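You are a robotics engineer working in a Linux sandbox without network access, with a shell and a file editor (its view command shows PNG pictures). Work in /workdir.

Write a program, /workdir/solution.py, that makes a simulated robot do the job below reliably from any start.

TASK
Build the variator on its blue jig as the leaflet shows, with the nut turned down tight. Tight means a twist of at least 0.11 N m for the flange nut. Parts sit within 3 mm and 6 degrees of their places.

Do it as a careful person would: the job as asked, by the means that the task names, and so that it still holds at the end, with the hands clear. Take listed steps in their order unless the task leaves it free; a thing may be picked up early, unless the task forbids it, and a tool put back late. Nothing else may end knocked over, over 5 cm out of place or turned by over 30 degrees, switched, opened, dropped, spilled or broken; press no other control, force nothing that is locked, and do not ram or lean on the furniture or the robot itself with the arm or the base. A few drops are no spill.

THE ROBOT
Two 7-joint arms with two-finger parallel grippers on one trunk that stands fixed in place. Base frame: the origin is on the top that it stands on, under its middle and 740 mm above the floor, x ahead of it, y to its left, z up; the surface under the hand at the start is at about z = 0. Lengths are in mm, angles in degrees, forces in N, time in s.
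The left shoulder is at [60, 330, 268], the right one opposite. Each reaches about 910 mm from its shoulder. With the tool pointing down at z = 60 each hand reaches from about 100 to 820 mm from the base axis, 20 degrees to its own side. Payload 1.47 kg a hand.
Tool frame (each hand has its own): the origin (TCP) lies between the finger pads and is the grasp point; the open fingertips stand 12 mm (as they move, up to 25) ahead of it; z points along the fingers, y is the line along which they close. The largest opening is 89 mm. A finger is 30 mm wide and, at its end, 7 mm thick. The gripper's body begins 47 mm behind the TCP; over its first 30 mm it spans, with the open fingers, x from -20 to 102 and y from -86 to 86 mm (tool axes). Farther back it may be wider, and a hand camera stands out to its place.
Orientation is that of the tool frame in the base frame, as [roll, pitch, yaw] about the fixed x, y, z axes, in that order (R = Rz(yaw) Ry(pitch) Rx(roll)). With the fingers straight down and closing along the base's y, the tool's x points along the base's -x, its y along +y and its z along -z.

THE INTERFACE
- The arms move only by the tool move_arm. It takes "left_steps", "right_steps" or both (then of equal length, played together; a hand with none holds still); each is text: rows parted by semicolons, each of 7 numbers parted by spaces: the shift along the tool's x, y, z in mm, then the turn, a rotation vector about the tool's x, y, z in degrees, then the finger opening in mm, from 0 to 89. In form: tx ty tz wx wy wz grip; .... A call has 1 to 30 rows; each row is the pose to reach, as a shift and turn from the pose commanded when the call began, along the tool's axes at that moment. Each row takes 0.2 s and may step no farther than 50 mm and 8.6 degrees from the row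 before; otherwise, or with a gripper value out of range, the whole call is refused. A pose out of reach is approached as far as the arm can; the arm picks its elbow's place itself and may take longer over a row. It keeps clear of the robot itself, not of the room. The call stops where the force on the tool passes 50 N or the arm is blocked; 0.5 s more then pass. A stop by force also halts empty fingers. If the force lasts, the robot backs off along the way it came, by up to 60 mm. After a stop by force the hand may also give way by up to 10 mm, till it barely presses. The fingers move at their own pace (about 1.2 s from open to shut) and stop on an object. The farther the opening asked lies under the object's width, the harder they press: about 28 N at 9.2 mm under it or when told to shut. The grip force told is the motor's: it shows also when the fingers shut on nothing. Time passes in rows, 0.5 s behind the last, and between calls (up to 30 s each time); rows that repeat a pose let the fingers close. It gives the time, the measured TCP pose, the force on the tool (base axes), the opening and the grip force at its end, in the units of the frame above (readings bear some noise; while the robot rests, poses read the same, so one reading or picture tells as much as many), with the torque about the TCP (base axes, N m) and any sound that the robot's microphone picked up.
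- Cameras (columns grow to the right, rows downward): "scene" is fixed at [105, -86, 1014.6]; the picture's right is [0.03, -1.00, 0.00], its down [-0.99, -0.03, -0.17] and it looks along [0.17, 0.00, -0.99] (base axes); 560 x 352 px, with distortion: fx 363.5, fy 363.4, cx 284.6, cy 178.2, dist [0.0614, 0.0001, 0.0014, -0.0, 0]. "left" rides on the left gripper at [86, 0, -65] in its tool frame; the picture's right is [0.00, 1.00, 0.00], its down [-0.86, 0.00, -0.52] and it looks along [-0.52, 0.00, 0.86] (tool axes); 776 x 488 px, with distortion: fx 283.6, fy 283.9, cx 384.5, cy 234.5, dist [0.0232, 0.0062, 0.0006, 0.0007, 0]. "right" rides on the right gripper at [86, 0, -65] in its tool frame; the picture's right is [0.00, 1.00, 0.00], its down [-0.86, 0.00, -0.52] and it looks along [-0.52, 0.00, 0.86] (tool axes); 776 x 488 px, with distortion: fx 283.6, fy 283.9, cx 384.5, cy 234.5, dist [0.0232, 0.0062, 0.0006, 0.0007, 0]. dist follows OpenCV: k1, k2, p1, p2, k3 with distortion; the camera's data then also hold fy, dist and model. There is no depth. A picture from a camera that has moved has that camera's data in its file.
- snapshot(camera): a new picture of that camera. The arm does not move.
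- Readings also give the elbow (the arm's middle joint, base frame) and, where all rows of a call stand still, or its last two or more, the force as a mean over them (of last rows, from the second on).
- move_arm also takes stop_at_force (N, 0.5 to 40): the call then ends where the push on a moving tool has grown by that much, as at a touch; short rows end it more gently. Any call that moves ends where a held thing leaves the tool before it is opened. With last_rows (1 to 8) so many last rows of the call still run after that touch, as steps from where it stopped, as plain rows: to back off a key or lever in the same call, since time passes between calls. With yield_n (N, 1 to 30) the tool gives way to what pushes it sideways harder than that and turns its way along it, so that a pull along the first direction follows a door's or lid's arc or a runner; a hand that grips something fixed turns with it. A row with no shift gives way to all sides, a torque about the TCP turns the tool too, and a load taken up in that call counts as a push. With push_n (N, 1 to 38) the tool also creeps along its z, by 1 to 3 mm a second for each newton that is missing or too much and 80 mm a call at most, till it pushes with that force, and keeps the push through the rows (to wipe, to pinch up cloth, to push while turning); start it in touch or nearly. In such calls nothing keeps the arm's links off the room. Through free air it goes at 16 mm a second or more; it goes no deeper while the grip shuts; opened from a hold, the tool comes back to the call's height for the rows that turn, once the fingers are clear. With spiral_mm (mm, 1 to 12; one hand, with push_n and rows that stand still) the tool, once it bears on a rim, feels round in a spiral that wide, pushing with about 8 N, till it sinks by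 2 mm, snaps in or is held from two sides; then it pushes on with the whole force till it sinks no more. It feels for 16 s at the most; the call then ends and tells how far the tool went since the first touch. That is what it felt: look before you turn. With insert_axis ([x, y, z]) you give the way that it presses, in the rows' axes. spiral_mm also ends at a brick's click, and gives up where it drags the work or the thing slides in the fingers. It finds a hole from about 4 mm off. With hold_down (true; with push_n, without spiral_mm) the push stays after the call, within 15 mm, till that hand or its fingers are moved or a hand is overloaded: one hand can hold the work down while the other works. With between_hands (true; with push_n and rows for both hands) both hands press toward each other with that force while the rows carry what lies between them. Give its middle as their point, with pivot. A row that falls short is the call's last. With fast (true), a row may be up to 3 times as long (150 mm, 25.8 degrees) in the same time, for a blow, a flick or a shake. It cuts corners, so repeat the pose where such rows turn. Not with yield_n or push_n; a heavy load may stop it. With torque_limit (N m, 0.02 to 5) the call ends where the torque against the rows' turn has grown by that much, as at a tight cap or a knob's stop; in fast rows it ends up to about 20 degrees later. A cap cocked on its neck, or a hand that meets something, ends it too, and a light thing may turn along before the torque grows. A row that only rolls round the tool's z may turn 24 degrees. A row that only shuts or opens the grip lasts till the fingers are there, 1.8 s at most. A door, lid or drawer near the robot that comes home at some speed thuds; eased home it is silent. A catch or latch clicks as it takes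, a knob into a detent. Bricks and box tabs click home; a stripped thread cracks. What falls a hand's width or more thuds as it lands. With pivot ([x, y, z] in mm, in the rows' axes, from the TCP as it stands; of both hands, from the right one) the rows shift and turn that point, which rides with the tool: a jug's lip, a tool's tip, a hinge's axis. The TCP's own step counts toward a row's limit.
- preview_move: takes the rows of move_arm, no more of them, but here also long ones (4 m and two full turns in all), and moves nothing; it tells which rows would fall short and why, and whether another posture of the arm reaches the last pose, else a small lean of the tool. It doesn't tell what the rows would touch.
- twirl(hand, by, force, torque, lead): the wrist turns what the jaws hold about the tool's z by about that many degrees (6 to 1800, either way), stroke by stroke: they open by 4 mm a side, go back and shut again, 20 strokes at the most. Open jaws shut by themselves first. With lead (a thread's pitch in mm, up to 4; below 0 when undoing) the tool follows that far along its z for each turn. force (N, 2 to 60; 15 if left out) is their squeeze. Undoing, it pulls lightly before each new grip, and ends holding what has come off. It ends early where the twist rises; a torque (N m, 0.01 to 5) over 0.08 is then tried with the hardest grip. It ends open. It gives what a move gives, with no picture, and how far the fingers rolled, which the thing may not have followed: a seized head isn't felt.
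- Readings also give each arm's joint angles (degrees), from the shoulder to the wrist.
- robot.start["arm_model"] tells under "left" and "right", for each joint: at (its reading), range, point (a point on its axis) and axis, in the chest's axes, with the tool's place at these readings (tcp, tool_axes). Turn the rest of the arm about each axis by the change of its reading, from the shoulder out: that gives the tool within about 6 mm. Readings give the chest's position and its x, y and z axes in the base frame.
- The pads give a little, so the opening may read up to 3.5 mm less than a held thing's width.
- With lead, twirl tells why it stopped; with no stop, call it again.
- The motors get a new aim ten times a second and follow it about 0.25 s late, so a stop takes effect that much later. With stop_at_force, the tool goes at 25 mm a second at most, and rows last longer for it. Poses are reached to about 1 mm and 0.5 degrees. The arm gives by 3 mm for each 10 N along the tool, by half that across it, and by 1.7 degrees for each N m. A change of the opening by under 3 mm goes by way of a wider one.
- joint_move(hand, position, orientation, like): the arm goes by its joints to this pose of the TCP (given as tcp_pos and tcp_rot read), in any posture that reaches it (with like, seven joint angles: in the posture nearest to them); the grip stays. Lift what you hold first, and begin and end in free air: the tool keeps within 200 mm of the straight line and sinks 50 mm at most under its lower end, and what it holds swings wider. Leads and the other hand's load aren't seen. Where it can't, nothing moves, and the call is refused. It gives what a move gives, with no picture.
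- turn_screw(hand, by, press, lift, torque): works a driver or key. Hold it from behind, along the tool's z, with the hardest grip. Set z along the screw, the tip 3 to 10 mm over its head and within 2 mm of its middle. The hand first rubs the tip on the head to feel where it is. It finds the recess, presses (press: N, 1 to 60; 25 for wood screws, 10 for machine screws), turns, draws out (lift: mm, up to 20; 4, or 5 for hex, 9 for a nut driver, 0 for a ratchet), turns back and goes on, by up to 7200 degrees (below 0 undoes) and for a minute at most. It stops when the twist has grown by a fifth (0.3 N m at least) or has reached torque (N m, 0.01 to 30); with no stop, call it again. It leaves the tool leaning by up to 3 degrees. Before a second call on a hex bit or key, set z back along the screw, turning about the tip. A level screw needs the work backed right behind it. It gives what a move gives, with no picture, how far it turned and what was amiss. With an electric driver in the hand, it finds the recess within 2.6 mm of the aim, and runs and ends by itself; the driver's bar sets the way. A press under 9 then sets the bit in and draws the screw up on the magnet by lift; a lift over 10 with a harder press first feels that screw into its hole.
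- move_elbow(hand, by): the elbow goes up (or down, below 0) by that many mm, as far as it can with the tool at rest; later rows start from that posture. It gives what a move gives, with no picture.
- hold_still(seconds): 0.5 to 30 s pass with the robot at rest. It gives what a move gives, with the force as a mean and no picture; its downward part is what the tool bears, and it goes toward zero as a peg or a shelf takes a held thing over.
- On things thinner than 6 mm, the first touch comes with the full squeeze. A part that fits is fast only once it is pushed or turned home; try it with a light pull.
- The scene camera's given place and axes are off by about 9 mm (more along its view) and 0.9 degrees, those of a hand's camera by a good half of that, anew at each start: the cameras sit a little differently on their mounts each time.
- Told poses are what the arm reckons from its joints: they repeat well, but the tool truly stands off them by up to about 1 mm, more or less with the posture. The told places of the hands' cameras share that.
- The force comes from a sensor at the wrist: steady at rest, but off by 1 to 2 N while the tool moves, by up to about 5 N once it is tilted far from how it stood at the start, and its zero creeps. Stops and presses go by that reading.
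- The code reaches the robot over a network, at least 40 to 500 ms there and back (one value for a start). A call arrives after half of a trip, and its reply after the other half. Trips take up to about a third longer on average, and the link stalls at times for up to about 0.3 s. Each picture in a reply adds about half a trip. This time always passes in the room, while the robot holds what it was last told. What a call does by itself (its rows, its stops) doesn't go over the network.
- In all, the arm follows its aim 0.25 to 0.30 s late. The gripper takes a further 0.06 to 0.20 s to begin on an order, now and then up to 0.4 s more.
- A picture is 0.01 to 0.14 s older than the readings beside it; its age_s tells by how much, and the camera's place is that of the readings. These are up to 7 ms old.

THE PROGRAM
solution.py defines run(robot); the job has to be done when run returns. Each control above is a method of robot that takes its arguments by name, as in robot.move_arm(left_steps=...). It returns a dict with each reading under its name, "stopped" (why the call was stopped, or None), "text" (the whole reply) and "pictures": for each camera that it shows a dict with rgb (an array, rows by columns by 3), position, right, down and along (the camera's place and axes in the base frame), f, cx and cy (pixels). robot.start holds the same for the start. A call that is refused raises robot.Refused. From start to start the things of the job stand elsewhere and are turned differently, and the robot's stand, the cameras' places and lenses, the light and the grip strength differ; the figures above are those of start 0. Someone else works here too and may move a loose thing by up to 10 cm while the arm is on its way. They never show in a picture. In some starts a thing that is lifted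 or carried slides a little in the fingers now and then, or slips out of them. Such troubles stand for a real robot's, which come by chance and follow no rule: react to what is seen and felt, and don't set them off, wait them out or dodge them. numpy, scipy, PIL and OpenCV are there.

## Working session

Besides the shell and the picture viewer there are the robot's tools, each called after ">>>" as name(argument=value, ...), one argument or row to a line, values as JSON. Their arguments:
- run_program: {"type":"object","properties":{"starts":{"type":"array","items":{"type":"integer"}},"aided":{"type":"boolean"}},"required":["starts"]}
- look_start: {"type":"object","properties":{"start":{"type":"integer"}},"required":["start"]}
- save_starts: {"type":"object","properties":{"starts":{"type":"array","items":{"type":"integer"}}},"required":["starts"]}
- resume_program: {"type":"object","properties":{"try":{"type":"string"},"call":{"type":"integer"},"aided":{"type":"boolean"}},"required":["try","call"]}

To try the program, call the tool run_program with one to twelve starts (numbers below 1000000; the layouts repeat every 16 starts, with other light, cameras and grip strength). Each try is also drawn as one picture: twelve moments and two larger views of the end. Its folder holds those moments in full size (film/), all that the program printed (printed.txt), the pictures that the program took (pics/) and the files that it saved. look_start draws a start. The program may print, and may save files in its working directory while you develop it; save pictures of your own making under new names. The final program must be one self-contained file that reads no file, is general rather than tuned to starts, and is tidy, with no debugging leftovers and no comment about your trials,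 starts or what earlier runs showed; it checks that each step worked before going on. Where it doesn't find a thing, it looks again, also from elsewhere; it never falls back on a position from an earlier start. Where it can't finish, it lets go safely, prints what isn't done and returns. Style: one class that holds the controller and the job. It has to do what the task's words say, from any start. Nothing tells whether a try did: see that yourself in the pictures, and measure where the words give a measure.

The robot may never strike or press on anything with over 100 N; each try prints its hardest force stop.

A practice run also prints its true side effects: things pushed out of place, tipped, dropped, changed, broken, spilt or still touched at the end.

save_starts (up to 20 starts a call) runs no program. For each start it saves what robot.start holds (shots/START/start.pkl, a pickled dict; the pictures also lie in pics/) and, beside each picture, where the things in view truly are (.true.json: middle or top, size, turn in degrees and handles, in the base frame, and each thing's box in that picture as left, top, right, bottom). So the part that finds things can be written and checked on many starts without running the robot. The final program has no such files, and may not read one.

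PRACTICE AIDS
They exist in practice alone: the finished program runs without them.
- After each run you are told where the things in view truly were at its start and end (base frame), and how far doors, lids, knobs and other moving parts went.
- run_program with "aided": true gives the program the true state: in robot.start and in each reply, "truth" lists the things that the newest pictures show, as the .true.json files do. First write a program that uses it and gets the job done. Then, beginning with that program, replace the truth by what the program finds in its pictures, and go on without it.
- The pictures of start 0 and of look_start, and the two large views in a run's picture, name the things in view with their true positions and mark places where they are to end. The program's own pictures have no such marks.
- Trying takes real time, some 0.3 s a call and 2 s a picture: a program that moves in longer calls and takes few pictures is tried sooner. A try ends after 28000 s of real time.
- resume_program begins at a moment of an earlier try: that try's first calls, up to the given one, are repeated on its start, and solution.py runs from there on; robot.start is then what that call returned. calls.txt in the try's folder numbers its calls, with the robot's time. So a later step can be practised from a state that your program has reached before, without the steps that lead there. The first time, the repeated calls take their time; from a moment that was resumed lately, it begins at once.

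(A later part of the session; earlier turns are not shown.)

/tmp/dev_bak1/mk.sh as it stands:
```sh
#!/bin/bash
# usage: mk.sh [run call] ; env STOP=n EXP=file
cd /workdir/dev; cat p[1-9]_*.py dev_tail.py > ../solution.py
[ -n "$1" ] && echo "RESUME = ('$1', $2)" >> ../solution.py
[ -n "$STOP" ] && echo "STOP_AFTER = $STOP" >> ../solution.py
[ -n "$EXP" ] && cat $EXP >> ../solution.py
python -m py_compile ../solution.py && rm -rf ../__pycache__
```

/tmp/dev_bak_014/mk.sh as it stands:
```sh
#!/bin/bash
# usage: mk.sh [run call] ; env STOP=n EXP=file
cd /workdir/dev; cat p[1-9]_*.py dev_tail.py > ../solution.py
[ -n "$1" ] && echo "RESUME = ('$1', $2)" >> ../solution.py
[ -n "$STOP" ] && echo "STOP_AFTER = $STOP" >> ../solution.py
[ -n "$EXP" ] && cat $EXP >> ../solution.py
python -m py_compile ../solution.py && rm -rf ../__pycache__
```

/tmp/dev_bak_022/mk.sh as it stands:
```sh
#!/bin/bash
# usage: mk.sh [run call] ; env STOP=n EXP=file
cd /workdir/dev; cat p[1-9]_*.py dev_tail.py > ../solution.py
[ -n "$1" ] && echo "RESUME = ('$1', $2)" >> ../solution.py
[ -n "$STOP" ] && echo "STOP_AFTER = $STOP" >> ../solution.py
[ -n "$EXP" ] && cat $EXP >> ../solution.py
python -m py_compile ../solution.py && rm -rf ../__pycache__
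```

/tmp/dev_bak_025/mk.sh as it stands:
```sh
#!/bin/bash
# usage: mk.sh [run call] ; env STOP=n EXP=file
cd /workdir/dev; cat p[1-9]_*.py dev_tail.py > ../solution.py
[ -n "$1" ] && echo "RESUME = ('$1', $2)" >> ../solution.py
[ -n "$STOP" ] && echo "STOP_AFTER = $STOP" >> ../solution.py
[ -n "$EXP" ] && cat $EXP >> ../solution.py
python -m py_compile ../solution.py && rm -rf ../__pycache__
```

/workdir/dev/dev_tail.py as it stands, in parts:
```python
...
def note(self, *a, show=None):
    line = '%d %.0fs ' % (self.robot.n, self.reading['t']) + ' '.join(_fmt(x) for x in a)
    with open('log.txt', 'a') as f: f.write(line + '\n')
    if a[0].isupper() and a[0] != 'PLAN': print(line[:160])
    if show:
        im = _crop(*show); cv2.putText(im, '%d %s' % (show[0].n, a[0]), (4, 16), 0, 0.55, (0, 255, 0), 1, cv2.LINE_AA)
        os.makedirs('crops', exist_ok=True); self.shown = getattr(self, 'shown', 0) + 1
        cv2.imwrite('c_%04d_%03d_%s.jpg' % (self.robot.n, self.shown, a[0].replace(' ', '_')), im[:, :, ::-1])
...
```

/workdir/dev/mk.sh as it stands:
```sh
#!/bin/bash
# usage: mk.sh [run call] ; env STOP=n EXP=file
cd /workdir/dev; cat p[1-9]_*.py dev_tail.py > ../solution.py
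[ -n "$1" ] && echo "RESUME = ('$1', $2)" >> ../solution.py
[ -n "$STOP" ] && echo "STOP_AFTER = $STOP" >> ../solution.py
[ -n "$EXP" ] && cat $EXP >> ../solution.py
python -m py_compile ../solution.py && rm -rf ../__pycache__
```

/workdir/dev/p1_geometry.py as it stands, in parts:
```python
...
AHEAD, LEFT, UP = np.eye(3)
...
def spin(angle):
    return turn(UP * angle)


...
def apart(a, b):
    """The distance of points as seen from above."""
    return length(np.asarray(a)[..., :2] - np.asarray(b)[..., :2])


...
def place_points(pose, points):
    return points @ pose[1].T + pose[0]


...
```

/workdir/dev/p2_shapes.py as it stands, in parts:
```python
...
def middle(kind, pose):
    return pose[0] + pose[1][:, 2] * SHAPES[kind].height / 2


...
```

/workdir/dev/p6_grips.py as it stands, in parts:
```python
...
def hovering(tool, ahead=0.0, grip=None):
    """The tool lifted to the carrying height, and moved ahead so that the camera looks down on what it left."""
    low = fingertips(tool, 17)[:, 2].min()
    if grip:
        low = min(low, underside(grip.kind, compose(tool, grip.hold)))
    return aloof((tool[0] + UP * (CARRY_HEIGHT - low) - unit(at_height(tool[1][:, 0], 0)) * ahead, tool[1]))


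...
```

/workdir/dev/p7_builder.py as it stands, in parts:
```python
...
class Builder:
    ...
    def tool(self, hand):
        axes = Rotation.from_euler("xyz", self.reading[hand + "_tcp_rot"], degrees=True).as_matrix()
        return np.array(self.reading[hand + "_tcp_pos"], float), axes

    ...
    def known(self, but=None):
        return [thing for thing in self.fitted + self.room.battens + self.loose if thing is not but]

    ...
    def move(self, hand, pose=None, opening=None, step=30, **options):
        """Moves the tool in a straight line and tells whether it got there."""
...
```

>>> run_program(
  starts=[72,73,74,75,76,77,78,81],
  aided=true,
)

```text
start 72: the program ran to its end; ended at 950 s after 493 calls; force stops 0; side effects: none; picture: runs/036_start72/film.png
truly, at the start (base frame, mm): spacer ring middle [411.0, -20.0, 3.0], turned 15.0 degrees; pulley bush middle [428.0, -80.0, 20.0], turned 23.0 degrees; pulley half middle [106.0, 99.0, 17.0], turned 83.0 degrees; ramp plate middle [407.0, 104.0, 11.0], turned 24.0 degrees; roller weight middle [44.0, -152.0, 9.0], turned 92.0 degrees; roller weight middle [439.0, -200.0, 9.0], turned -18.0 degrees; roller weight middle [61.0, -94.0, 9.0], turned -126.0 degrees; roller weight middle [482.0, -100.0, 9.0], turned -132.0 degrees; roller weight middle [409.0, -347.0, 9.0], turned -29.0 degrees; slide guide middle [296.0, -157.0, 9.0], turned 126.0 degrees; slide guide middle [474.0, -66.0, 9.0], turned -80.0 degrees; slide guide middle [333.0, -193.0, 9.0], turned -175.0 degrees; thick washer middle [174.0, -45.0, 2.0], turned 173.0 degrees; flange nut middle [503.0, -221.0, 7.0], turned 111.0 degrees; variator leaflet middle [646.0, -40.0, 133.0], turned -90.0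 degrees; grooved batten middle [340.0, -280.0, 7.0], turned -90.0 degrees
truly, at the end (base frame, mm): pulley half middle [300.0, -45.0, 38.0], turned 53.0 degrees; ramp plate middle [300.0, -45.0, 54.0], turned 53.0 degrees; slide guide middle [305.0, -7.0, 49.0], turned 83.0 degrees; slide guide middle [330.0, -67.0, 49.0], turned -37.0 degrees; slide guide middle [266.0, -59.0, 49.0], turned -157.0 degrees; thick washer middle [300.0, -44.0, 67.0], turned 137.0 degrees; flange nut middle [300.0, -45.0, 75.0], turned -171.0 degrees; short spark plug middle [420.0, 395.0, 45.0], turned -90.0 degrees; sleeve nut middle [310.0, 428.0, 18.0], turned -56.0 degrees; sleeve nut middle [350.0, 428.0, 18.0], turned -39.0 degrees; plug cap middle [320.0, 355.0, 18.0], turned -90.0 degrees; sleeve nut middle [270.0, 428.0, 18.0], turned -73.0 degrees; reed valve middle [420.0, 475.0, 31.0], turned -90.0 degrees; head washer middle [310.0, 474.0, 15.0], turned -90.0 degrees; head washer middle [350.0, 474.0, 15.0], turned -90.0 degrees; inlet stub middle [250.0, 355.0, 15.0], turned -90.0 degrees
50 119s LOST spacer [411.80 -21.00 120.80] 27.30
52 121s SEEK spacer 0
57 127s SEEK spacer 2 [409.43 -20.43 3.00] [0.00 0.00 1.00] 0.72 [409.43 -20.47 3.00] [0.00 0.00 1.00] 0.72
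121 223s JAM pulley
122 224s LOST pulley [301.30 -45.00 138.50] 22.00
124 226s SEEK pulley 0
129 233s SEEK pulley 2
266 440s REFUSED right [21 -64 65 156 42 96 144] [45.07 -147.94 124.45]
276 460s MISSED 19.50
279 464s SEEK roller 0
286 474s SEEK roller 2 [42.77 -149.82 9.00] [1.00 0.07 0.00] 0.50 [42.73 -149.81 9.00] [1.00 0.08 0.00] 0.50
367 607s REPLAN guide
The variator is built and its nut is tight.
fitted 15 t 949.9 calls 492 MB 297

start 73: the program ran to its end; ended at 1023 s after 459 calls; force stops 0; side effects: none; picture: runs/036_start73/film.png
truly, at the start (base frame, mm): spacer ring middle [194.0, -160.0, 3.0], turned -118.0 degrees; pulley bush middle [431.0, 76.0, 20.0], turned -161.0 degrees; pulley half middle [181.0, 134.0, 17.0], turned 143.0 degrees; ramp plate middle [444.0, 222.0, 11.0], turned 117.0 degrees; roller weight middle [182.0, -10.0, 9.0], turned 5.0 degrees; roller weight middle [204.0, -153.0, 15.0], turned -121.0 degrees; roller weight middle [448.0, -37.0, 9.0], turned -50.0 degrees; roller weight middle [402.0, -29.0, 9.0], turned 33.0 degrees; roller weight middle [391.0, -91.0, 9.0], turned -141.0 degrees; roller weight middle [331.0, -196.0, 9.0], turned -22.0 degrees; slide guide middle [161.0, -352.0, 9.0], turned 61.0 degrees; slide guide middle [472.0, -108.0, 9.0], turned 12.0 degrees; slide guide middle [495.0, 15.0, 9.0], turned -165.0 degrees; thick washer middle [487.0, -178.0, 2.0], turned 22.0 degrees; flange nut middle [310.0, -142.0, 7.0], turned 73.0 degrees; grooved batten middle [340.0, -280.0, 7.0], turned -90.0 degrees
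truly, at the end (base frame, mm): pulley half middle [300.0, -45.0, 38.0], turned 138.0 degrees; ramp plate middle [300.0, -45.0, 54.0], turned 138.0 degrees; slide guide middle [264.0, -38.0, 49.0], turned 168.0 degrees; slide guide middle [326.0, -17.0, 49.0], turned 48.0 degrees; slide guide middle [312.0, -81.0, 49.0], turned -72.0 degrees; thick washer middle [301.0, -45.0, 67.0], turned 0.0 degrees; flange nut middle [300.0, -45.0, 75.0], turned 7.0 degrees; short spark plug middle [420.0, 395.0, 45.0], turned -90.0 degrees; plug cap middle [320.0, 355.0, 18.0], turned -90.0 degrees; sleeve nut middle [350.0, 428.0, 18.0], turned -39.0 degrees; sleeve nut middle [310.0, 428.0, 18.0], turned -56.0 degrees; sleeve nut middle [270.0, 428.0, 18.0], turned -73.0 degrees; reed valve middle [420.0, 475.0, 31.0], turned -90.0 degrees; head washer middle [350.0, 474.0, 15.0], turned -90.0 degrees; head washer middle [310.0, 474.0, 15.0], turned -90.0 degrees; inlet stub middle [250.0, 355.0, 15.0], turned -90.0 degrees
72 181s SEEK spacer 1 [254.01 -156.31 3.00] [0.00 0.00 1.00] 0.72
The variator is built and its nut is tight.
fitted 15 t 1022.7 calls 459 MB 297

start 74: the program ran to its end; ended at 908 s after 440 calls; force stops 0; side effects: none; picture: runs/036_start74/film.png
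truly, at the start (base frame, mm): spacer ring middle [320.0, 98.0, 3.0], turned -31.0 degrees; pulley bush middle [192.0, 17.0, 20.0], turned 37.0 degrees; pulley half middle [228.0, 203.0, 17.0], turned -179.0 degrees; ramp plate middle [401.0, 290.0, 11.0], turned 69.0 degrees; roller weight middle [381.0, -76.0, 9.0], turned -4.0 degrees; roller weight middle [195.0, -41.0, 9.0], turned -48.0 degrees; roller weight middle [256.0, 90.0, 9.0], turned 22.0 degrees; roller weight middle [333.0, -386.0, 9.0], turned 119.0 degrees; roller weight middle [259.0, -205.0, 9.0], turned -105.0 degrees; roller weight middle [396.0, -171.0, 9.0], turned 166.0 degrees; slide guide middle [502.0, 28.0, 9.0], turned -177.0 degrees; slide guide middle [417.0, 53.0, 9.0], turned 72.0 degrees; slide guide middle [413.0, -394.0, 9.0], turned 122.0 degrees; thick washer middle [339.0, -153.0, 2.0], turned 113.0 degrees; flange nut middle [501.0, -101.0, 7.0], turned -140.0 degrees; grooved batten middle [340.0, -280.0, 7.0], turned -90.0 degrees
truly, at the end (base frame, mm): pulley half middle [300.0, -45.0, 38.0], turned 149.0 degrees; ramp plate middle [300.0, -44.0, 54.0], turned 30.0 degrees; slide guide middle [320.0, -13.0, 49.0], turned 60.0 degrees; slide guide middle [319.0, -77.0, 49.0], turned -61.0 degrees; slide guide middle [263.0, -44.0, 49.0], turned 179.0 degrees; thick washer middle [300.0, -44.0, 67.0], turned 127.0 degrees; flange nut middle [300.0, -45.0, 75.0], turned -164.0 degrees; short spark plug middle [420.0, 395.0, 45.0], turned -90.0 degrees; plug cap middle [320.0, 355.0, 18.0], turned -90.0 degrees; reed valve middle [420.0, 475.0, 31.0], turned -90.0 degrees; inlet stub middle [250.0, 355.0, 15.0], turned -90.0 degrees; plug holder middle [420.0,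 436.0, 17.0], turned -90.0 degrees; grooved batten middle [340.0, -280.0, 7.0], turned -90.0 degrees
119 234s LOST roller [252.40 89.90 133.80] 2.40
121 236s SEEK roller 0
127 245s SEEK roller 2 [254.81 91.60 9.00] [0.40 -0.92 0.00] 0.70 [254.82 91.60 9.00] [0.40 -0.91 0.00] 0.70
407 689s LOST nut [399.50 -74.90 135.80] 8.80
409 692s SEEK nut 0
414 699s SEEK nut 2 [403.61 -73.73 6.50] [0.00 0.00 1.00] 0.71 [403.60 -73.70 6.50] [0.00 0.00 1.00] 0.71
The variator is built and its nut is tight.
fitted 15 t 908.0 calls 440 MB 297

start 75: the program ran to its end; ended at 769 s after 411 calls; force stops 0; side effects: none; picture: runs/036_start75/film.png
truly, at the start (base frame, mm): spacer ring middle [394.0, -102.0, 3.0], turned 42.0 degrees; pulley bush middle [233.0, 57.0, 20.0], turned -75.0 degrees; pulley half middle [182.0, 172.0, 17.0], turned -115.0 degrees; ramp plate middle [420.0, 149.0, 11.0], turned -16.0 degrees; roller weight middle [371.0, -215.0, 9.0], turned 151.0 degrees; roller weight middle [491.0, -118.0, 9.0], turned -4.0 degrees; roller weight middle [197.0, -68.0, 9.0], turned 114.0 degrees; roller weight middle [130.0, -218.0, 9.0], turned 55.0 degrees; roller weight middle [130.0, -110.0, 9.0], turned 179.0 degrees; roller weight middle [323.0, -219.0, 9.0], turned 48.0 degrees; slide guide middle [290.0, 46.0, 9.0], turned -43.0 degrees; slide guide middle [443.0, -65.0, 9.0], turned 58.0 degrees; slide guide middle [196.0, 29.0, 9.0], turned -113.0 degrees; thick washer middle [491.0, -18.0, 2.0], turned 170.0 degrees; flange nut middle [273.0, -140.0, 7.0], turned 176.0 degrees; variator leaflet middle [639.0, -45.0, 133.0], turned -90.0 degrees
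truly, at the end (base frame, mm): pulley half middle [300.0, -45.0, 38.0], turned 150.0 degrees; ramp plate middle [300.0, -44.0, 54.0], turned 29.0 degrees; slide guide middle [319.0, -78.0, 49.0], turned -60.0 degrees; slide guide middle [319.0, -13.0, 49.0], turned 60.0 degrees; slide guide middle [263.0, -45.0, 49.0], turned 180.0 degrees; thick washer middle [300.0, -45.0, 67.0], turned -162.0 degrees; flange nut middle [300.0, -45.0, 75.0], turned -180.0 degrees; short spark plug middle [420.0, 395.0, 45.0], turned -90.0 degrees; inlet stub middle [250.0, 355.0, 15.0], turned -90.0 degrees; grooved batten middle [340.0, -280.0, 7.0], turned -90.0 degrees
48 114s SEEK spacer 1 [352.98 -153.95 3.00] [0.00 0.00 1.00] 0.72
The variator is built and its nut is tight.
fitted 15 t 768.6 calls 411 MB 297

start 76: the program ran to its end; ended at 910 s after 490 calls; force stops 0; side effects: none; picture: runs/036_start76/film.png
truly, at the start (base frame, mm): spacer ring middle [233.0, -179.0, 3.0], turned 93.0 degrees; pulley bush middle [368.0, 88.0, 20.0], turned -16.0 degrees; pulley half middle [294.0, 261.0, 17.0], turned -174.0 degrees; ramp plate middle [450.0, -145.0, 11.0], turned 7.0 degrees; roller weight middle [250.0, 60.0, 9.0], turned 138.0 degrees; roller weight middle [209.0, -36.0, 9.0], turned -160.0 degrees; roller weight middle [229.0, -99.0, 9.0], turned 73.0 degrees; roller weight middle [385.0, -56.0, 9.0], turned -180.0 degrees; roller weight middle [313.0, -25.0, 17.0], turned -40.0 degrees; roller weight middle [476.0, 1.0, 9.0], turned 58.0 degrees; slide guide middle [180.0, -340.0, 9.0], turned 115.0 degrees; slide guide middle [421.0, -432.0, 9.0], turned -36.0 degrees; slide guide middle [166.0, -14.0, 9.0], turned -173.0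 degrees; thick washer middle [312.0, -226.0, 2.0], turned -13.0 degrees; flange nut middle [488.0, -271.0, 7.0], turned 115.0 degrees; grooved batten middle [340.0, -280.0, 7.0], turned -90.0 degrees
truly, at the end (base frame, mm): pulley bush middle [300.0, -45.0, 42.0], turned 5.0 degrees; pulley half middle [300.0, -45.0, 38.0], turned 153.0 degrees; ramp plate middle [301.0, -45.0, 54.0], turned -87.0 degrees; roller weight middle [322.0, -31.0, 37.0], turned -148.0 degrees; roller weight middle [301.0, -72.0, 37.0], turned 91.0 degrees; roller weight middle [277.0, -60.0, 37.0], turned 33.0 degrees; roller weight middle [276.0, -33.0, 37.0], turned -27.0 degrees; roller weight middle [323.0, -57.0, 37.0], turned 153.0 degrees; slide guide middle [263.0, -47.0, 49.0], turned -177.0 degrees; slide guide middle [320.0, -76.0, 49.0], turned -57.0 degrees; slide guide middle [317.0, -12.0, 49.0], turned 63.0 degrees; thick washer middle [300.0, -45.0, 67.0], turned -61.0 degrees; flange nut middle [300.0, -45.0, 75.0], turned 130.0 degrees; short spark plug middle [420.0, 395.0, 45.0], turned -90.0 degrees; sleeve nut middle [310.0, 428.0, 18.0], turned -56.0 degrees; plug cap middle [320.0, 355.0, 18.0], turned -90.0 degrees
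68 153s SEEK spacer 1
73 160s SEEK spacer 3 [147.40 -158.51 3.00] [0.00 0.00 1.00] 0.75 [147.40 -158.49 3.00] [0.00 0.00 1.00] 0.75
The variator is built and its nut is tight.
fitted 15 t 910.4 calls 490 MB 297

start 77: the program ran to its end; ended at 986 s after 462 calls; force stops 0; side effects: none; picture: runs/036_start77/film.png
truly, at the start (base frame, mm): spacer ring middle [244.0, -135.0, 3.0], turned 137.0 degrees; pulley bush middle [125.0, 159.0, 20.0], turned -110.0 degrees; pulley half middle [383.0, -67.0, 17.0], turned -173.0 degrees; ramp plate middle [394.0, 191.0, 11.0], turned 164.0 degrees; roller weight middle [355.0, -162.0, 9.0], turned -108.0 degrees; roller weight middle [119.0, 34.0, 9.0], turned 33.0 degrees; roller weight middle [351.0, -238.0, 20.0], turned -74.0 degrees; roller weight middle [410.0, -167.0, 9.0], turned -138.0 degrees; roller weight middle [104.0, -99.0, 9.0], turned -145.0 degrees; roller weight middle [173.0, -120.0, 9.0], turned -23.0 degrees; slide guide middle [70.0, -168.0, 9.0], turned 174.0 degrees; slide guide middle [194.0, -82.0, 9.0], turned 103.0 degrees; slide guide middle [199.0, 123.0, 9.0], turned 40.0 degrees; thick washer middle [270.0, 134.0, 2.0], turned 153.0 degrees; flange nut middle [486.0, -315.0, 7.0], turned -156.0 degrees; variator leaflet middle [589.0, 5.0, 133.0], turned -90.0 degrees
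truly, at the end (base frame, mm): pulley bush middle [250.0, 5.0, 42.0], turned -32.0 degrees; pulley half middle [250.0, 4.0, 38.0], turned 147.0 degrees; ramp plate middle [250.0, 4.0, 54.0], turned 148.0 degrees; slide guide middle [268.0, -29.0, 49.0], turned -62.0 degrees; slide guide middle [213.0, 6.0, 49.0], turned 177.0 degrees; slide guide middle [270.0, 35.0, 49.0], turned 58.0 degrees; thick washer middle [250.0, 5.0, 67.0], turned 117.0 degrees; flange nut middle [250.0, 5.0, 75.0], turned -105.0 degrees; short spark plug middle [370.0, 445.0, 45.0], turned -90.0 degrees; plug cap middle [270.0, 405.0, 18.0], turned -90.0 degrees; sleeve nut middle [300.0, 478.0, 18.0], turned -39.0 degrees; reed valve middle [370.0, 525.0, 31.0], turned -90.0 degrees; sleeve nut middle [260.0, 478.0, 18.0], turned -56.0 degrees; plug holder middle [370.0, 486.0, 17.0], turned -90.0 degrees; head washer middle [300.0, 524.0, 15.0], turned -90.0 degrees; sleeve nut middle [220.0, 478.0, 18.0], turned -73.0 degrees
The variator is built and its nut is tight.
fitted 15 t 985.8 calls 462 MB 298

start 78: the program ran to its end; ended at 984 s after 499 calls; force stops 0; side effects: none; picture: runs/036_start78/film.png
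truly, at the start (base frame, mm): spacer ring middle [283.0, -203.0, 3.0], turned 119.0 degrees; pulley bush middle [327.0, 106.0, 20.0], turned 30.0 degrees; pulley half middle [122.0, 167.0, 17.0], turned 4.0 degrees; ramp plate middle [409.0, 260.0, 11.0], turned 97.0 degrees; roller weight middle [324.0, -26.0, 17.0], turned -43.0 degrees; roller weight middle [196.0, -294.0, 9.0], turned 129.0 degrees; roller weight middle [250.0, 64.0, 9.0], turned -168.0 degrees; roller weight middle [509.0, -313.0, 9.0], turned 38.0 degrees; roller weight middle [331.0, -345.0, 9.0], turned -114.0 degrees; roller weight middle [353.0, 57.0, 9.0], turned 98.0 degrees; slide guide middle [223.0, 17.0, 9.0], turned 18.0 degrees; slide guide middle [393.0, 6.0, 9.0], turned -32.0 degrees; slide guide middle [365.0, -394.0, 9.0], turned 14.0 degrees; thick washer middle [398.0, -61.0, 2.0], turned 154.0 degrees; flange nut middle [469.0, 29.0, 7.0], turned -71.0 degrees; grooved batten middle [340.0, -280.0, 7.0], turned -90.0 degrees
truly, at the end (base frame, mm): pulley half middle [300.0, -45.0, 38.0], turned -95.0 degrees; ramp plate middle [300.0, -45.0, 54.0], turned 25.0 degrees; slide guide middle [322.0, -14.0, 49.0], turned 53.0 degrees; slide guide middle [316.0, -79.0, 49.0], turned -64.0 degrees; slide guide middle [262.0, -42.0, 49.0], turned 177.0 degrees; thick washer middle [300.0, -45.0, 67.0], turned 154.0 degrees; flange nut middle [300.0, -45.0, 75.0], turned -107.0 degrees; short spark plug middle [420.0, 395.0, 45.0], turned -90.0 degrees; sleeve nut middle [310.0, 428.0, 18.0], turned -56.0 degrees; sleeve nut middle [350.0, 428.0, 18.0], turned -39.0 degrees; plug cap middle [320.0, 355.0, 18.0], turned -90.0 degrees; sleeve nut middle [270.0, 428.0,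 18.0], turned -73.0 degrees; reed valve middle [420.0, 475.0, 31.0], turned -90.0 degrees; head washer middle [310.0, 474.0, 15.0], turned -90.0 degrees; head washer middle [350.0, 474.0, 15.0], turned -90.0 degrees; inlet stub middle [250.0, 355.0, 15.0], turned -90.0 degrees
117 233s SEEK pulley 1
125 253s SEEK pulley 3 [38.76 159.64 16.50] [0.00 0.00 1.00] 0.77 [38.71 159.59 16.50] [0.00 0.00 1.00] 0.77
302 541s REFUSED left [77 43 0 70 6 80 22] [169.74 -259.34 123.51]
302 541s REFUSED left [64 45 20 70 -7 80 29] [169.74 -259.34 123.51]
310 556s BLOCKED [0.32 0.40 4.13]
The variator is built and its nut is tight.
fitted 15 t 984.3 calls 497 MB 298

start 81: the program ran to its end; ended at 1067 s after 562 calls; force stops 0; side effects: none; picture: runs/036_start81/film.png
truly, at the start (base frame, mm): spacer ring middle [197.0, -294.0, 3.0], turned 86.0 degrees; pulley bush middle [383.0, -44.0, 20.0], turned 125.0 degrees; pulley half middle [445.0, -141.0, 17.0], turned -161.0 degrees; ramp plate middle [355.0, 173.0, 11.0], turned 81.0 degrees; roller weight middle [436.0, -493.0, 9.0], turned 13.0 degrees; roller weight middle [287.0, -98.0, 17.0], turned 64.0 degrees; roller weight middle [406.0, -266.0, 9.0], turned 134.0 degrees; roller weight middle [463.0, -428.0, 7.0], turned -120.0 degrees; roller weight middle [295.0, -241.0, 9.0], turned 97.0 degrees; roller weight middle [397.0, 47.0, 9.0], turned 178.0 degrees; slide guide middle [396.0, -324.0, 9.0], turned -90.0 degrees; slide guide middle [162.0, -175.0, 9.0], turned -111.0 degrees; slide guide middle [192.0, -82.0, 9.0], turned -64.0 degrees; thick washer middle [186.0, 32.0, 2.0], turned 110.0 degrees; grooved batten middle [338.0, -410.0, 7.0], turned -88.0 degrees; variator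 leaflet middle [639.0, -145.0, 133.0], turned -90.0 degrees
truly, at the end (base frame, mm): pulley half middle [300.0, -145.0, 38.0], turned 159.0 degrees; ramp plate middle [300.0, -144.0, 54.0], turned 39.0 degrees; slide guide middle [313.0, -110.0, 49.0], turned 68.0 degrees; slide guide middle [263.0, -151.0, 49.0], turned -172.0 degrees; slide guide middle [323.0, -174.0, 49.0], turned -51.0 degrees; thick washer middle [300.0, -145.0, 67.0], turned 131.0 degrees; flange nut middle [300.0, -145.0, 75.0], turned -166.0 degrees; reed valve middle [420.0, 375.0, 31.0], turned -90.0 degrees; head washer middle [350.0, 374.0, 15.0], turned -90.0 degrees; head washer middle [310.0, 374.0, 15.0], turned -90.0 degrees; sleeve nut middle [350.0, 328.0, 18.0], turned -39.0 degrees; sleeve nut middle [310.0, 328.0, 18.0], turned -56.0 degrees; head washer middle [270.0, 374.0, 15.0], turned -90.0 degrees; short spark plug middle [420.0, 295.0, 45.0], turned -90.0 degrees; sleeve nut middle [270.0, 328.0, 18.0], turned -73.0 degrees; head washer middle [230.0, 374.0, 15.0], turned -90.0 degrees
48 119s SEEK roller 1 [326.34 -108.11 17.00] [0.93 -0.37 0.00] 0.51 [326.32 -108.11 17.00] [0.92 -0.39 0.00] 0.49
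425 714s REFUSED right [20 -80 40 176 32 90 -47] [142.00 -228.73 122.72]
The variator is built and its nut is tight.
fitted 15 t 1067.2 calls 561 MB 297
```

```bash
cd /workdir/dev && cat > x7.py <<'E'
_line_up=Builder.line_up
def line_up(self,goal):
    if not hasattr(self,'rng'): self.rng=np.random.default_rng(int(abs(self.fitted[0].pose[0][0]*1e5))%99991); self.done=set()
    k=len(self.fitted); held=self.held
    if k not in self.done:
        self.done.add(k)
        if self.rng.random()<PROB.get(held.kind,0.5):
            hand=held.hand; off=self.rng.choice([0,0,15,35]); a=self.rng.uniform(0,360)
            pose=hovering(goal.tool,0,held) if self.rng.random()<.6 else self.aim[hand]
            self.move(hand,(pose[0]+spin(a)[:,0]*off,pose[1]))
            c=place_points(self.tool(hand),middle(held.kind,held.hold))-self.fitted[0].pose[0]
            self.move(hand,opening=held.width+9); self.move(hand,opening=held.width-12)
            T=self.robot.snapshot(camera=hand)['truth']; jig=self.fitted[0].pose[0]
            old=[middle(t.kind,t.pose) for t in self.known()]
            T=[t for t in T if held.kind in t['name'].replace('pulley bush','bush') and all(apart(t['centre'],o)>4 for o,q in zip(old,self.known()) if q.kind==held.kind) and t['centre'][1]<self.room.left]
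            self.note('DROP',held.kind,'from r=%.0f'%apart(c,UP),['r=%.0f z=%.0f tilt %s'%(apart(t['centre'],jig),t['centre'][2],t['tilt']) for t in T])
            return []
    return _line_up(self,goal)
Builder.line_up=line_up
PROB={'spacer':.3,'bush':.4,'pulley':.4,'roller':.4,'ramp':.6,'guide':.4,'washer':.8,'nut':.9}
_note=Builder.note
def quiet(self,*a,**k):
    _note(self,*((a[0].lower(),)+a[1:] if a[0] in('SEEK','LOST','REFUSED') else a),**k)
Builder.note=quiet
E
EXP=x7.py ./mk.sh
```

```text
(no output)
```

>>> run_program(
  starts=[82,84,90,91,92,94],
  aided=true,
)

```text
start 82: the program ran to its end; ended at 3026 s after 2003 calls; force stops 0; side effects: none; picture: runs/037_start82/film.png
truly, at the start (base frame, mm): spacer ring middle [163.0, 148.0, 3.0], turned 108.0 degrees; pulley bush middle [411.0, -86.0, 20.0], turned -126.0 degrees; pulley half middle [278.0, 126.0, 17.0], turned -92.0 degrees; ramp plate middle [320.0, 258.0, 11.0], turned -140.0 degrees; roller weight middle [339.0, 4.0, 17.0], turned -27.0 degrees; roller weight middle [470.0, -220.0, 9.0], turned -55.0 degrees; roller weight middle [333.0, -198.0, 9.0], turned -4.0 degrees; roller weight middle [322.0, -372.0, 9.0], turned 65.0 degrees; roller weight middle [261.0, -161.0, 9.0], turned -10.0 degrees; roller weight middle [488.0, -305.0, 9.0], turned 36.0 degrees; slide guide middle [482.0, -94.0, 9.0], turned 138.0 degrees; slide guide middle [369.0, -227.0, 9.0], turned 22.0 degrees; slide guide middle [380.0, 39.0, 9.0], turned -163.0 degrees; thick washer middle [415.0, -202.0, 2.0], turned -92.0 degrees; flange nut middle [175.0, -146.0, 7.0], turned 1.0 degrees; grooved batten middle [340.0, -280.0, 7.0], turned -90.0 degrees
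truly, at the end (base frame, mm): pulley bush middle [300.0, -45.0, 42.0], turned -80.0 degrees; pulley half middle [300.0, -45.0, 39.0], turned -69.0 degrees; ramp plate middle [320.0, 258.0, 11.0], turned -140.0 degrees; roller weight middle [325.0, -49.0, 37.0], turned -11.0 degrees; roller weight middle [440.0, -12.0, 9.0], turned -134.0 degrees; roller weight middle [333.0, -198.0, 9.0], turned -4.0 degrees; roller weight middle [309.0, -69.0, 37.0], turned 111.0 degrees; roller weight middle [261.0, -161.0, 9.0], turned -10.0 degrees; roller weight middle [320.0, -21.0, 41.0], turned 178.0 degrees; slide guide middle [482.0, -94.0, 9.0], turned 138.0 degrees; slide guide middle [369.0, -227.0, 9.0], turned 22.0 degrees; slide guide middle [380.0, 39.0, 9.0], turned -163.0 degrees; thick washer middle [415.0, -202.0, 2.0], turned -92.0 degrees; flange nut middle [175.0, -146.0, 7.0], turned 1.0 degrees; short spark plug middle [420.0, 395.0, 45.0], turned -90.0 degrees; sleeve nut middle [350.0, 428.0, 18.0], turned -39.0 degrees
82 177s DROP spacer from r=1 ['r=0 z=19 tilt 0']
114 227s DROP bush from r=15 ['r=40 z=20 tilt 90']
187 346s DROP pulley from r=0 ['r=1 z=39 tilt 0']
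223 412s DROP roller from r=27 ['r=252 z=9 tilt 61', 'r=30 z=43 tilt 122']
319 600s JAM roller
337 624s JAM roller
355 649s JAM roller
399 718s JAM roller
417 741s JAM roller
435 766s JAM roller
527 907s JAM roller
545 930s JAM roller
563 952s JAM roller
604 1016s JAM roller
622 1041s JAM roller
640 1064s JAM roller
679 1123s JAM roller
697 1146s JAM roller
715 1172s JAM roller
754 1232s JAM roller
772 1255s JAM roller
790 1279s JAM roller
829 1342s JAM roller
847 1365s JAM roller
865 1388s JAM roller
904 1452s JAM roller
922 1475s JAM roller
940 1498s JAM roller
979 1559s JAM roller
997 1582s JAM roller
1015 1605s JAM roller
1054 1666s JAM roller
1072 1690s JAM roller
1090 1713s JAM roller
1130 1775s JAM roller
1148 1799s JAM roller
1166 1822s JAM roller
1205 1883s JAM roller
1223 1907s JAM roller
1241 1930s JAM roller
1280 1991s JAM roller
1298 2014s JAM roller
1316 2037s JAM roller
1355 2096s JAM roller
1373 2119s JAM roller
1391 2143s JAM roller
1430 2204s JAM roller
1448 2227s JAM roller
1466 2250s JAM roller
1505 2310s JAM roller
1523 2333s JAM roller
1541 2357s JAM roller
1581 2418s JAM roller
1599 2441s JAM roller
1617 2464s JAM roller
1656 2523s JAM roller
1674 2546s JAM roller
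1692 2569s JAM roller
1731 2630s JAM roller
1749 2654s JAM roller
1767 2677s JAM roller
1806 2738s JAM roller
1824 2761s JAM roller
1842 2785s JAM roller
1881 2847s JAM roller
1899 2870s JAM roller
1917 2894s JAM roller
1956 2956s JAM roller
1974 2981s JAM roller
1992 3005s JAM roller
Stopped: the roller does not get to its place. Not done: roller, roller, roller, roller, ramp, guide, guide, guide, washer, nut.
fitted 5 t 3025.6 calls 2003 MB 344

start 84: the program ran to its end; ended at 2186 s after 1491 calls; force stops 0; side effects: var roller1 on the floor; picture: runs/037_start84/film.png
truly, at the start (base frame, mm): spacer ring middle [345.0, 88.0, 3.0], turned 46.0 degrees; pulley bush middle [162.0, -1.0, 20.0], turned -135.0 degrees; pulley half middle [447.0, -37.0, 17.0], turned -145.0 degrees; ramp plate middle [382.0, 200.0, 11.0], turned 93.0 degrees; roller weight middle [219.0, 57.0, 9.0], turned -153.0 degrees; roller weight middle [169.0, -57.0, 9.0], turned 48.0 degrees; roller weight middle [262.0, -187.0, 9.0], turned -155.0 degrees; roller weight middle [278.0, -19.0, 17.0], turned 9.0 degrees; roller weight middle [223.0, 5.0, 9.0], turned 128.0 degrees; roller weight middle [215.0, -66.0, 9.0], turned 69.0 degrees; slide guide middle [368.0, -373.0, 9.0], turned -34.0 degrees; slide guide middle [357.0, -137.0, 9.0], turned 109.0 degrees; slide guide middle [225.0, -178.0, 9.0], turned 23.0 degrees; thick washer middle [129.0, 110.0, 2.0], turned 127.0 degrees; flange nut middle [506.0, -383.0, 7.0], turned -114.0 degrees; grooved batten middle [340.0, -280.0, 7.0], turned -90.0 degrees
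truly, at the end (base frame, mm): pulley bush middle [300.0, -44.0, 42.0], turned -80.0 degrees; pulley half middle [300.0, -45.0, 39.0], turned -70.0 degrees; ramp plate middle [382.0, 200.0, 11.0], turned 93.0 degrees; roller weight middle [219.0, 65.0, 9.0], turned 176.0 degrees; roller weight middle [320.0, -19.0, 41.0], turned 8.0 degrees; roller weight middle [326.0, -49.0, 37.0], turned 171.0 degrees; roller weight middle [438.0, 97.0, 9.0], turned -135.0 degrees; roller weight middle [-66.0, -267.0, 9.0], turned 29.0 degrees; slide guide middle [368.0, -373.0, 9.0], turned -34.0 degrees; slide guide middle [357.0, -137.0, 9.0], turned 109.0 degrees; slide guide middle [225.0, -178.0, 9.0], turned 23.0 degrees; thick washer middle [129.0, 110.0, 2.0], turned 127.0 degrees; flange nut middle [506.0, -383.0, 7.0], turned -114.0 degrees; short spark plug middle [420.0, 395.0, 45.0], turned -90.0 degrees; sleeve nut middle [350.0, 428.0, 18.0], turned -39.0 degrees; plug cap middle [320.0, 355.0, 18.0], turned -90.0 degrees
124 242s DROP pulley from r=60 ['r=119 z=17 tilt 0']
277 520s DROP roller from r=43 ['r=795 z=-731 tilt 46', 'r=31 z=41 tilt 132']
375 713s JAM roller
393 734s JAM roller
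411 756s JAM roller
451 813s JAM roller
469 834s JAM roller
487 857s JAM roller
527 912s JAM roller
545 934s JAM roller
563 956s JAM roller
604 1014s JAM roller
622 1036s JAM roller
640 1058s JAM roller
680 1115s JAM roller
698 1137s JAM roller
716 1160s JAM roller
756 1217s JAM roller
774 1240s JAM roller
792 1261s JAM roller
832 1317s JAM roller
850 1339s JAM roller
868 1360s JAM roller
908 1417s JAM roller
926 1438s JAM roller
944 1460s JAM roller
984 1516s JAM roller
1002 1538s JAM roller
1020 1560s JAM roller
1060 1616s JAM roller
1078 1638s JAM roller
1096 1659s JAM roller
1137 1717s JAM roller
1155 1738s JAM roller
1173 1760s JAM roller
1213 1817s JAM roller
1231 1839s JAM roller
1249 1861s JAM roller
1290 1919s JAM roller
1308 1941s JAM roller
1326 1963s JAM roller
1366 2020s JAM roller
1384 2042s JAM roller
1402 2064s JAM roller
1442 2121s JAM roller
1460 2143s JAM roller
1478 2165s JAM roller
Stopped: the roller does not get to its place. Not done: roller, roller, roller, roller, roller, ramp, guide, guide, guide, washer, nut.
fitted 4 t 2185.7 calls 1490 MB 336

start 90: the program ran to its end; ended at 3753 s after 2303 calls; force stops 0; side effects: none; picture: runs/037_start90/film.png
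truly, at the start (base frame, mm): spacer ring middle [320.0, 98.0, 3.0], turned -31.0 degrees; pulley bush middle [192.0, 17.0, 20.0], turned 37.0 degrees; pulley half middle [228.0, 203.0, 17.0], turned -179.0 degrees; ramp plate middle [401.0, 290.0, 11.0], turned 69.0 degrees; roller weight middle [381.0, -76.0, 9.0], turned -4.0 degrees; roller weight middle [195.0, -41.0, 9.0], turned -48.0 degrees; roller weight middle [256.0, 90.0, 9.0], turned 22.0 degrees; roller weight middle [333.0, -386.0, 9.0], turned 119.0 degrees; roller weight middle [259.0, -205.0, 9.0], turned -105.0 degrees; roller weight middle [396.0, -171.0, 9.0], turned 166.0 degrees; slide guide middle [502.0, 28.0, 9.0], turned -177.0 degrees; slide guide middle [417.0, 53.0, 9.0], turned 72.0 degrees; slide guide middle [413.0, -394.0, 9.0], turned 122.0 degrees; thick washer middle [339.0, -153.0, 2.0], turned 113.0 degrees; flange nut middle [501.0, -101.0, 7.0], turned -140.0 degrees; variator leaflet middle [639.0, -45.0, 133.0], turned -90.0 degrees
truly, at the end (base frame, mm): pulley half middle [300.0, -46.0, 39.0], turned -53.0 degrees; ramp plate middle [300.0, -47.0, 56.0], turned -171.0 degrees; slide guide middle [295.0, -8.0, 54.0], turned 98.0 degrees; slide guide middle [335.0, -60.0, 49.0], turned -23.0 degrees; slide guide middle [457.0, -36.0, 9.0], turned 45.0 degrees; thick washer middle [339.0, -153.0, 2.0], turned 113.0 degrees; flange nut middle [501.0, -101.0, 7.0], turned -140.0 degrees; short spark plug middle [420.0, 395.0, 45.0], turned -90.0 degrees; plug cap middle [320.0, 355.0, 18.0], turned -90.0 degrees; sleeve nut middle [350.0, 428.0, 18.0], turned -39.0 degrees; inlet stub middle [250.0, 355.0, 15.0], turned -90.0 degrees; plug holder middle [420.0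, 436.0, 17.0], turned -90.0 degrees; nut board middle [290.0, 450.0, 7.0], turned -90.0 degrees; grooved batten middle [340.0, -280.0, 7.0], turned -90.0 degrees
58 148s DROP spacer from r=1 ['r=0 z=19 tilt 0']
133 279s DROP roller from r=28 ['r=25 z=37 tilt 10']
235 463s DROP roller from r=26 ['r=32 z=41 tilt 67']
294 564s DROP ramp from r=1 ['r=2 z=56 tilt 7']
337 642s JAM guide
357 671s JAM guide
378 701s JAM guide
419 769s JAM guide
440 799s JAM guide
461 828s JAM guide
502 896s JAM guide
523 926s JAM guide
544 955s JAM guide
585 1024s JAM guide
606 1054s JAM guide
627 1084s JAM guide
667 1151s JAM guide
688 1180s JAM guide
709 1210s JAM guide
749 1278s JAM guide
770 1307s JAM guide
806 1370s DROP guide from r=37 ['r=40 z=58 tilt 32']
907 1582s JAM guide
925 1607s JAM guide
943 1633s JAM guide
982 1699s JAM guide
1001 1726s JAM guide
1019 1752s JAM guide
1058 1816s JAM guide
1077 1844s JAM guide
1096 1871s JAM guide
1135 1936s JAM guide
1153 1962s JAM guide
1172 1989s JAM guide
1211 2054s JAM guide
1230 2081s JAM guide
1249 2108s JAM guide
1288 2173s JAM guide
1307 2200s JAM guide
1326 2227s JAM guide
1365 2292s JAM guide
1384 2320s JAM guide
1403 2347s JAM guide
1442 2412s JAM guide
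1461 2439s JAM guide
1480 2466s JAM guide
1519 2531s JAM guide
1537 2557s JAM guide
1555 2583s JAM guide
1594 2649s JAM guide
1612 2674s JAM guide
1631 2702s JAM guide
1670 2767s JAM guide
1689 2795s JAM guide
1707 2820s JAM guide
1746 2886s JAM guide
1788 2955s JAM guide
1807 2982s JAM guide
1825 3008s JAM guide
1865 3074s JAM guide
1884 3102s JAM guide
1902 3128s JAM guide
1942 3194s JAM guide
1961 3221s JAM guide
1980 3248s JAM guide
2020 3315s JAM guide
2038 3341s JAM guide
2057 3368s JAM guide
2097 3435s JAM guide
2116 3462s JAM guide
2134 3488s JAM guide
2174 3555s JAM guide
2193 3582s JAM guide
2212 3609s JAM guide
2252 3676s JAM guide
2271 3703s JAM guide
2290 3730s JAM guide
Stopped: the guide does not get to its place. Not done: guide, guide, washer, nut.
fitted 11 t 3753.3 calls 2302 MB 306

start 91: the program ran to its end; ended at 503 s after 235 calls; force stops 0; side effects: none; picture: runs/037_start91/film.png
truly, at the start (base frame, mm): spacer ring middle [394.0, -102.0, 3.0], turned 42.0 degrees; pulley bush middle [233.0, 57.0, 20.0], turned -75.0 degrees; pulley half middle [182.0, 172.0, 17.0], turned -115.0 degrees; ramp plate middle [420.0, 149.0, 11.0], turned -16.0 degrees; roller weight middle [371.0, -215.0, 9.0], turned 151.0 degrees; roller weight middle [491.0, -118.0, 9.0], turned -4.0 degrees; roller weight middle [197.0, -68.0, 9.0], turned 114.0 degrees; roller weight middle [130.0, -218.0, 9.0], turned 55.0 degrees; roller weight middle [130.0, -110.0, 9.0], turned 179.0 degrees; roller weight middle [323.0, -219.0, 9.0], turned 48.0 degrees; slide guide middle [290.0, 46.0, 9.0], turned -43.0 degrees; slide guide middle [443.0, -65.0, 9.0], turned 58.0 degrees; slide guide middle [196.0, 29.0, 9.0], turned -113.0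 degrees; thick washer middle [491.0, -18.0, 2.0], turned 170.0 degrees; flange nut middle [273.0, -140.0, 7.0], turned 176.0 degrees; grooved batten middle [340.0, -280.0, 7.0], turned -90.0 degrees
truly, at the end (base frame, mm): spacer ring middle [335.0, 13.0, 11.0], turned -153.0 degrees; pulley bush middle [300.0, -45.0, 36.0], turned -64.0 degrees; pulley half middle [303.0, -49.0, 68.0], turned 160.0 degrees; ramp plate middle [420.0, 149.0, 11.0], turned -16.0 degrees; roller weight middle [371.0, -215.0, 9.0], turned 151.0 degrees; roller weight middle [491.0, -118.0, 9.0], turned -4.0 degrees; roller weight middle [197.0, -68.0, 9.0], turned 114.0 degrees; roller weight middle [130.0, -218.0, 9.0], turned 55.0 degrees; roller weight middle [130.0, -110.0, 9.0], turned 179.0 degrees; roller weight middle [323.0, -219.0, 9.0], turned 48.0 degrees; slide guide middle [290.0, 46.0, 9.0], turned -43.0 degrees; slide guide middle [443.0, -65.0, 9.0], turned 58.0 degrees; slide guide middle [196.0, 29.0, 9.0], turned -113.0 degrees; thick washer middle [491.0, -18.0, 2.0], turned 170.0 degrees; flange nut middle [273.0, -140.0, 7.0], turned 176.0 degrees; short spark plug middle [420.0, 395.0, 45.0], turned -90.0 degrees
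59 127s DROP spacer from r=15 ['r=67 z=11 tilt 180']
112 205s DROP pulley from r=15 ['r=5 z=68 tilt 18']
Stopped: no pulley is found. Not done: pulley, roller, roller, roller, roller, roller, roller, ramp, guide, guide, guide, washer, nut.
fitted 2 t 502.5 calls 235 MB 341

start 92: the program ran to its end; ended at 709 s after 304 calls; force stops 0; side effects: var guide2 on the floor; picture: runs/037_start92/film.png
truly, at the start (base frame, mm): spacer ring middle [233.0, -179.0, 3.0], turned 94.0 degrees; pulley bush middle [368.0, 88.0, 20.0], turned -16.0 degrees; pulley half middle [294.0, 261.0, 17.0], turned -174.0 degrees; ramp plate middle [450.0, -144.0, 11.0], turned 7.0 degrees; roller weight middle [250.0, 60.0, 9.0], turned 138.0 degrees; roller weight middle [209.0, -36.0, 9.0], turned -160.0 degrees; roller weight middle [229.0, -99.0, 9.0], turned 73.0 degrees; roller weight middle [385.0, -55.0, 9.0], turned -180.0 degrees; roller weight middle [313.0, -25.0, 17.0], turned -40.0 degrees; roller weight middle [476.0, 1.0, 9.0], turned 58.0 degrees; slide guide middle [180.0, -340.0, 9.0], turned 115.0 degrees; slide guide middle [422.0, -432.0, 9.0], turned -36.0 degrees; slide guide middle [166.0, -14.0, 9.0], turned -173.0 degrees; thick washer middle [312.0, -225.0, 2.0], turned -13.0 degrees; flange nut middle [488.0, -271.0, 7.0], turned 115.0 degrees; variator leaflet middle [619.0, 73.0, 133.0], turned -90.0 degrees
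truly, at the end (base frame, mm): spacer ring middle [300.0, -45.0, 19.0], turned 134.0 degrees; pulley bush middle [300.0, -45.0, 42.0], turned 10.0 degrees; pulley half middle [295.0, -45.0, 73.0], turned 150.0 degrees; ramp plate middle [450.0, -144.0, 11.0], turned 7.0 degrees; roller weight middle [250.0, 60.0, 9.0], turned 138.0 degrees; roller weight middle [209.0, -36.0, 9.0], turned -160.0 degrees; roller weight middle [229.0, -99.0, 9.0], turned 73.0 degrees; roller weight middle [385.0, -55.0, 9.0], turned -180.0 degrees; roller weight middle [445.0, 134.0, 9.0], turned 90.0 degrees; roller weight middle [476.0, 1.0, 9.0], turned 58.0 degrees; slide guide middle [180.0, -340.0, 9.0], turned 115.0 degrees; slide guide middle [422.0, -432.0, 9.0], turned -36.0 degrees; thick washer middle [312.0, -225.0, 2.0], turned -13.0 degrees; flange nut middle [488.0, -271.0, 7.0], turned 115.0 degrees; short spark plug middle [420.0, 395.0, 45.0], turned -90.0 degrees; sleeve nut middle [350.0, 428.0, 18.0], turned -39.0 degrees
79 192s DROP spacer from r=1 ['r=0 z=19 tilt 0']
108 244s DROP bush from r=60 ['r=155 z=12 tilt 90']
186 386s DROP pulley from r=0 ['r=4 z=73 tilt 18']
Stopped: no pulley is found. Not done: pulley, roller, roller, roller, roller, roller, roller, ramp, guide, guide, guide, washer, nut.
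fitted 2 t 708.6 calls 303 MB 342

start 94: the program ran to its end; ended at 2468 s after 1651 calls; force stops 0; side effects: none; picture: runs/037_start94/film.png
truly, at the start (base frame, mm): spacer ring middle [284.0, -203.0, 3.0], turned 119.0 degrees; pulley bush middle [327.0, 106.0, 20.0], turned 30.0 degrees; pulley half middle [122.0, 167.0, 17.0], turned 4.0 degrees; ramp plate middle [409.0, 260.0, 11.0], turned 97.0 degrees; roller weight middle [324.0, -26.0, 17.0], turned -43.0 degrees; roller weight middle [196.0, -294.0, 9.0], turned 129.0 degrees; roller weight middle [250.0, 64.0, 9.0], turned -168.0 degrees; roller weight middle [509.0, -313.0, 9.0], turned 38.0 degrees; roller weight middle [331.0, -345.0, 9.0], turned -114.0 degrees; roller weight middle [353.0, 57.0, 9.0], turned 98.0 degrees; slide guide middle [223.0, 17.0, 9.0], turned 18.0 degrees; slide guide middle [393.0, 6.0, 9.0], turned -32.0 degrees; slide guide middle [365.0, -394.0, 9.0], turned 14.0 degrees; thick washer middle [398.0, -61.0, 2.0], turned 154.0 degrees; flange nut middle [469.0, 30.0, 7.0], turned -71.0 degrees; grooved batten middle [340.0, -280.0, 7.0], turned -90.0 degrees
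truly, at the end (base frame, mm): pulley bush middle [300.0, -44.0, 42.0], turned 35.0 degrees; pulley half middle [300.0, -45.0, 39.0], turned -66.0 degrees; ramp plate middle [409.0, 260.0, 11.0], turned 97.0 degrees; roller weight middle [401.0, -147.0, 9.0], turned 0.0 degrees; roller weight middle [196.0, -294.0, 9.0], turned 129.0 degrees; roller weight middle [252.0, 150.0, 9.0], turned -135.0 degrees; roller weight middle [427.0, 115.0, 9.0], turned 45.0 degrees; roller weight middle [331.0, -345.0, 9.0], turned -114.0 degrees; roller weight middle [318.0, -19.0, 42.0], turned 144.0 degrees; slide guide middle [223.0, 17.0, 9.0], turned 18.0 degrees; slide guide middle [393.0, 6.0, 9.0], turned -32.0 degrees; slide guide middle [365.0, -394.0, 9.0], turned 14.0 degrees; thick washer middle [398.0, -61.0, 2.0], turned 154.0 degrees; flange nut middle [469.0, 30.0, 7.0], turned -71.0 degrees; short spark plug middle [420.0, 395.0, 45.0], turned -90.0 degrees; sleeve nut middle [350.0, 428.0, 18.0], turned -39.0 degrees
191 370s DROP roller from r=37 ['r=29 z=43 tilt 143']
288 558s JAM roller
306 581s JAM roller
324 604s JAM roller
364 664s JAM roller
382 686s JAM roller
400 710s JAM roller
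445 778s JAM roller
463 801s JAM roller
481 823s JAM roller
521 883s JAM roller
539 906s JAM roller
557 929s JAM roller
597 989s JAM roller
615 1012s JAM roller
633 1035s JAM roller
673 1095s JAM roller
691 1118s JAM roller
709 1142s JAM roller
749 1202s JAM roller
767 1226s JAM roller
785 1249s JAM roller
825 1308s JAM roller
843 1332s JAM roller
861 1355s JAM roller
901 1414s JAM roller
919 1438s JAM roller
937 1461s JAM roller
977 1521s JAM roller
995 1544s JAM roller
1013 1567s JAM roller
1053 1626s JAM roller
1071 1649s JAM roller
1089 1672s JAM roller
1129 1732s JAM roller
1147 1755s JAM roller
1165 1778s JAM roller
1205 1838s JAM roller
1223 1861s JAM roller
1241 1883s JAM roller
1281 1944s JAM roller
1299 1966s JAM roller
1317 1989s JAM roller
1375 2082s JAM roller
1393 2105s JAM roller
1411 2128s JAM roller
1451 2188s JAM roller
1469 2212s JAM roller
1487 2235s JAM roller
1527 2295s JAM roller
1545 2318s JAM roller
1563 2340s JAM roller
1603 2400s JAM roller
1621 2423s JAM roller
1639 2446s JAM roller
Stopped: the roller does not get to its place. Not done: roller, roller, roller, roller, roller, roller, ramp, guide, guide, guide, washer, nut.
fitted 3 t 2467.8 calls 1651 MB 346
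```

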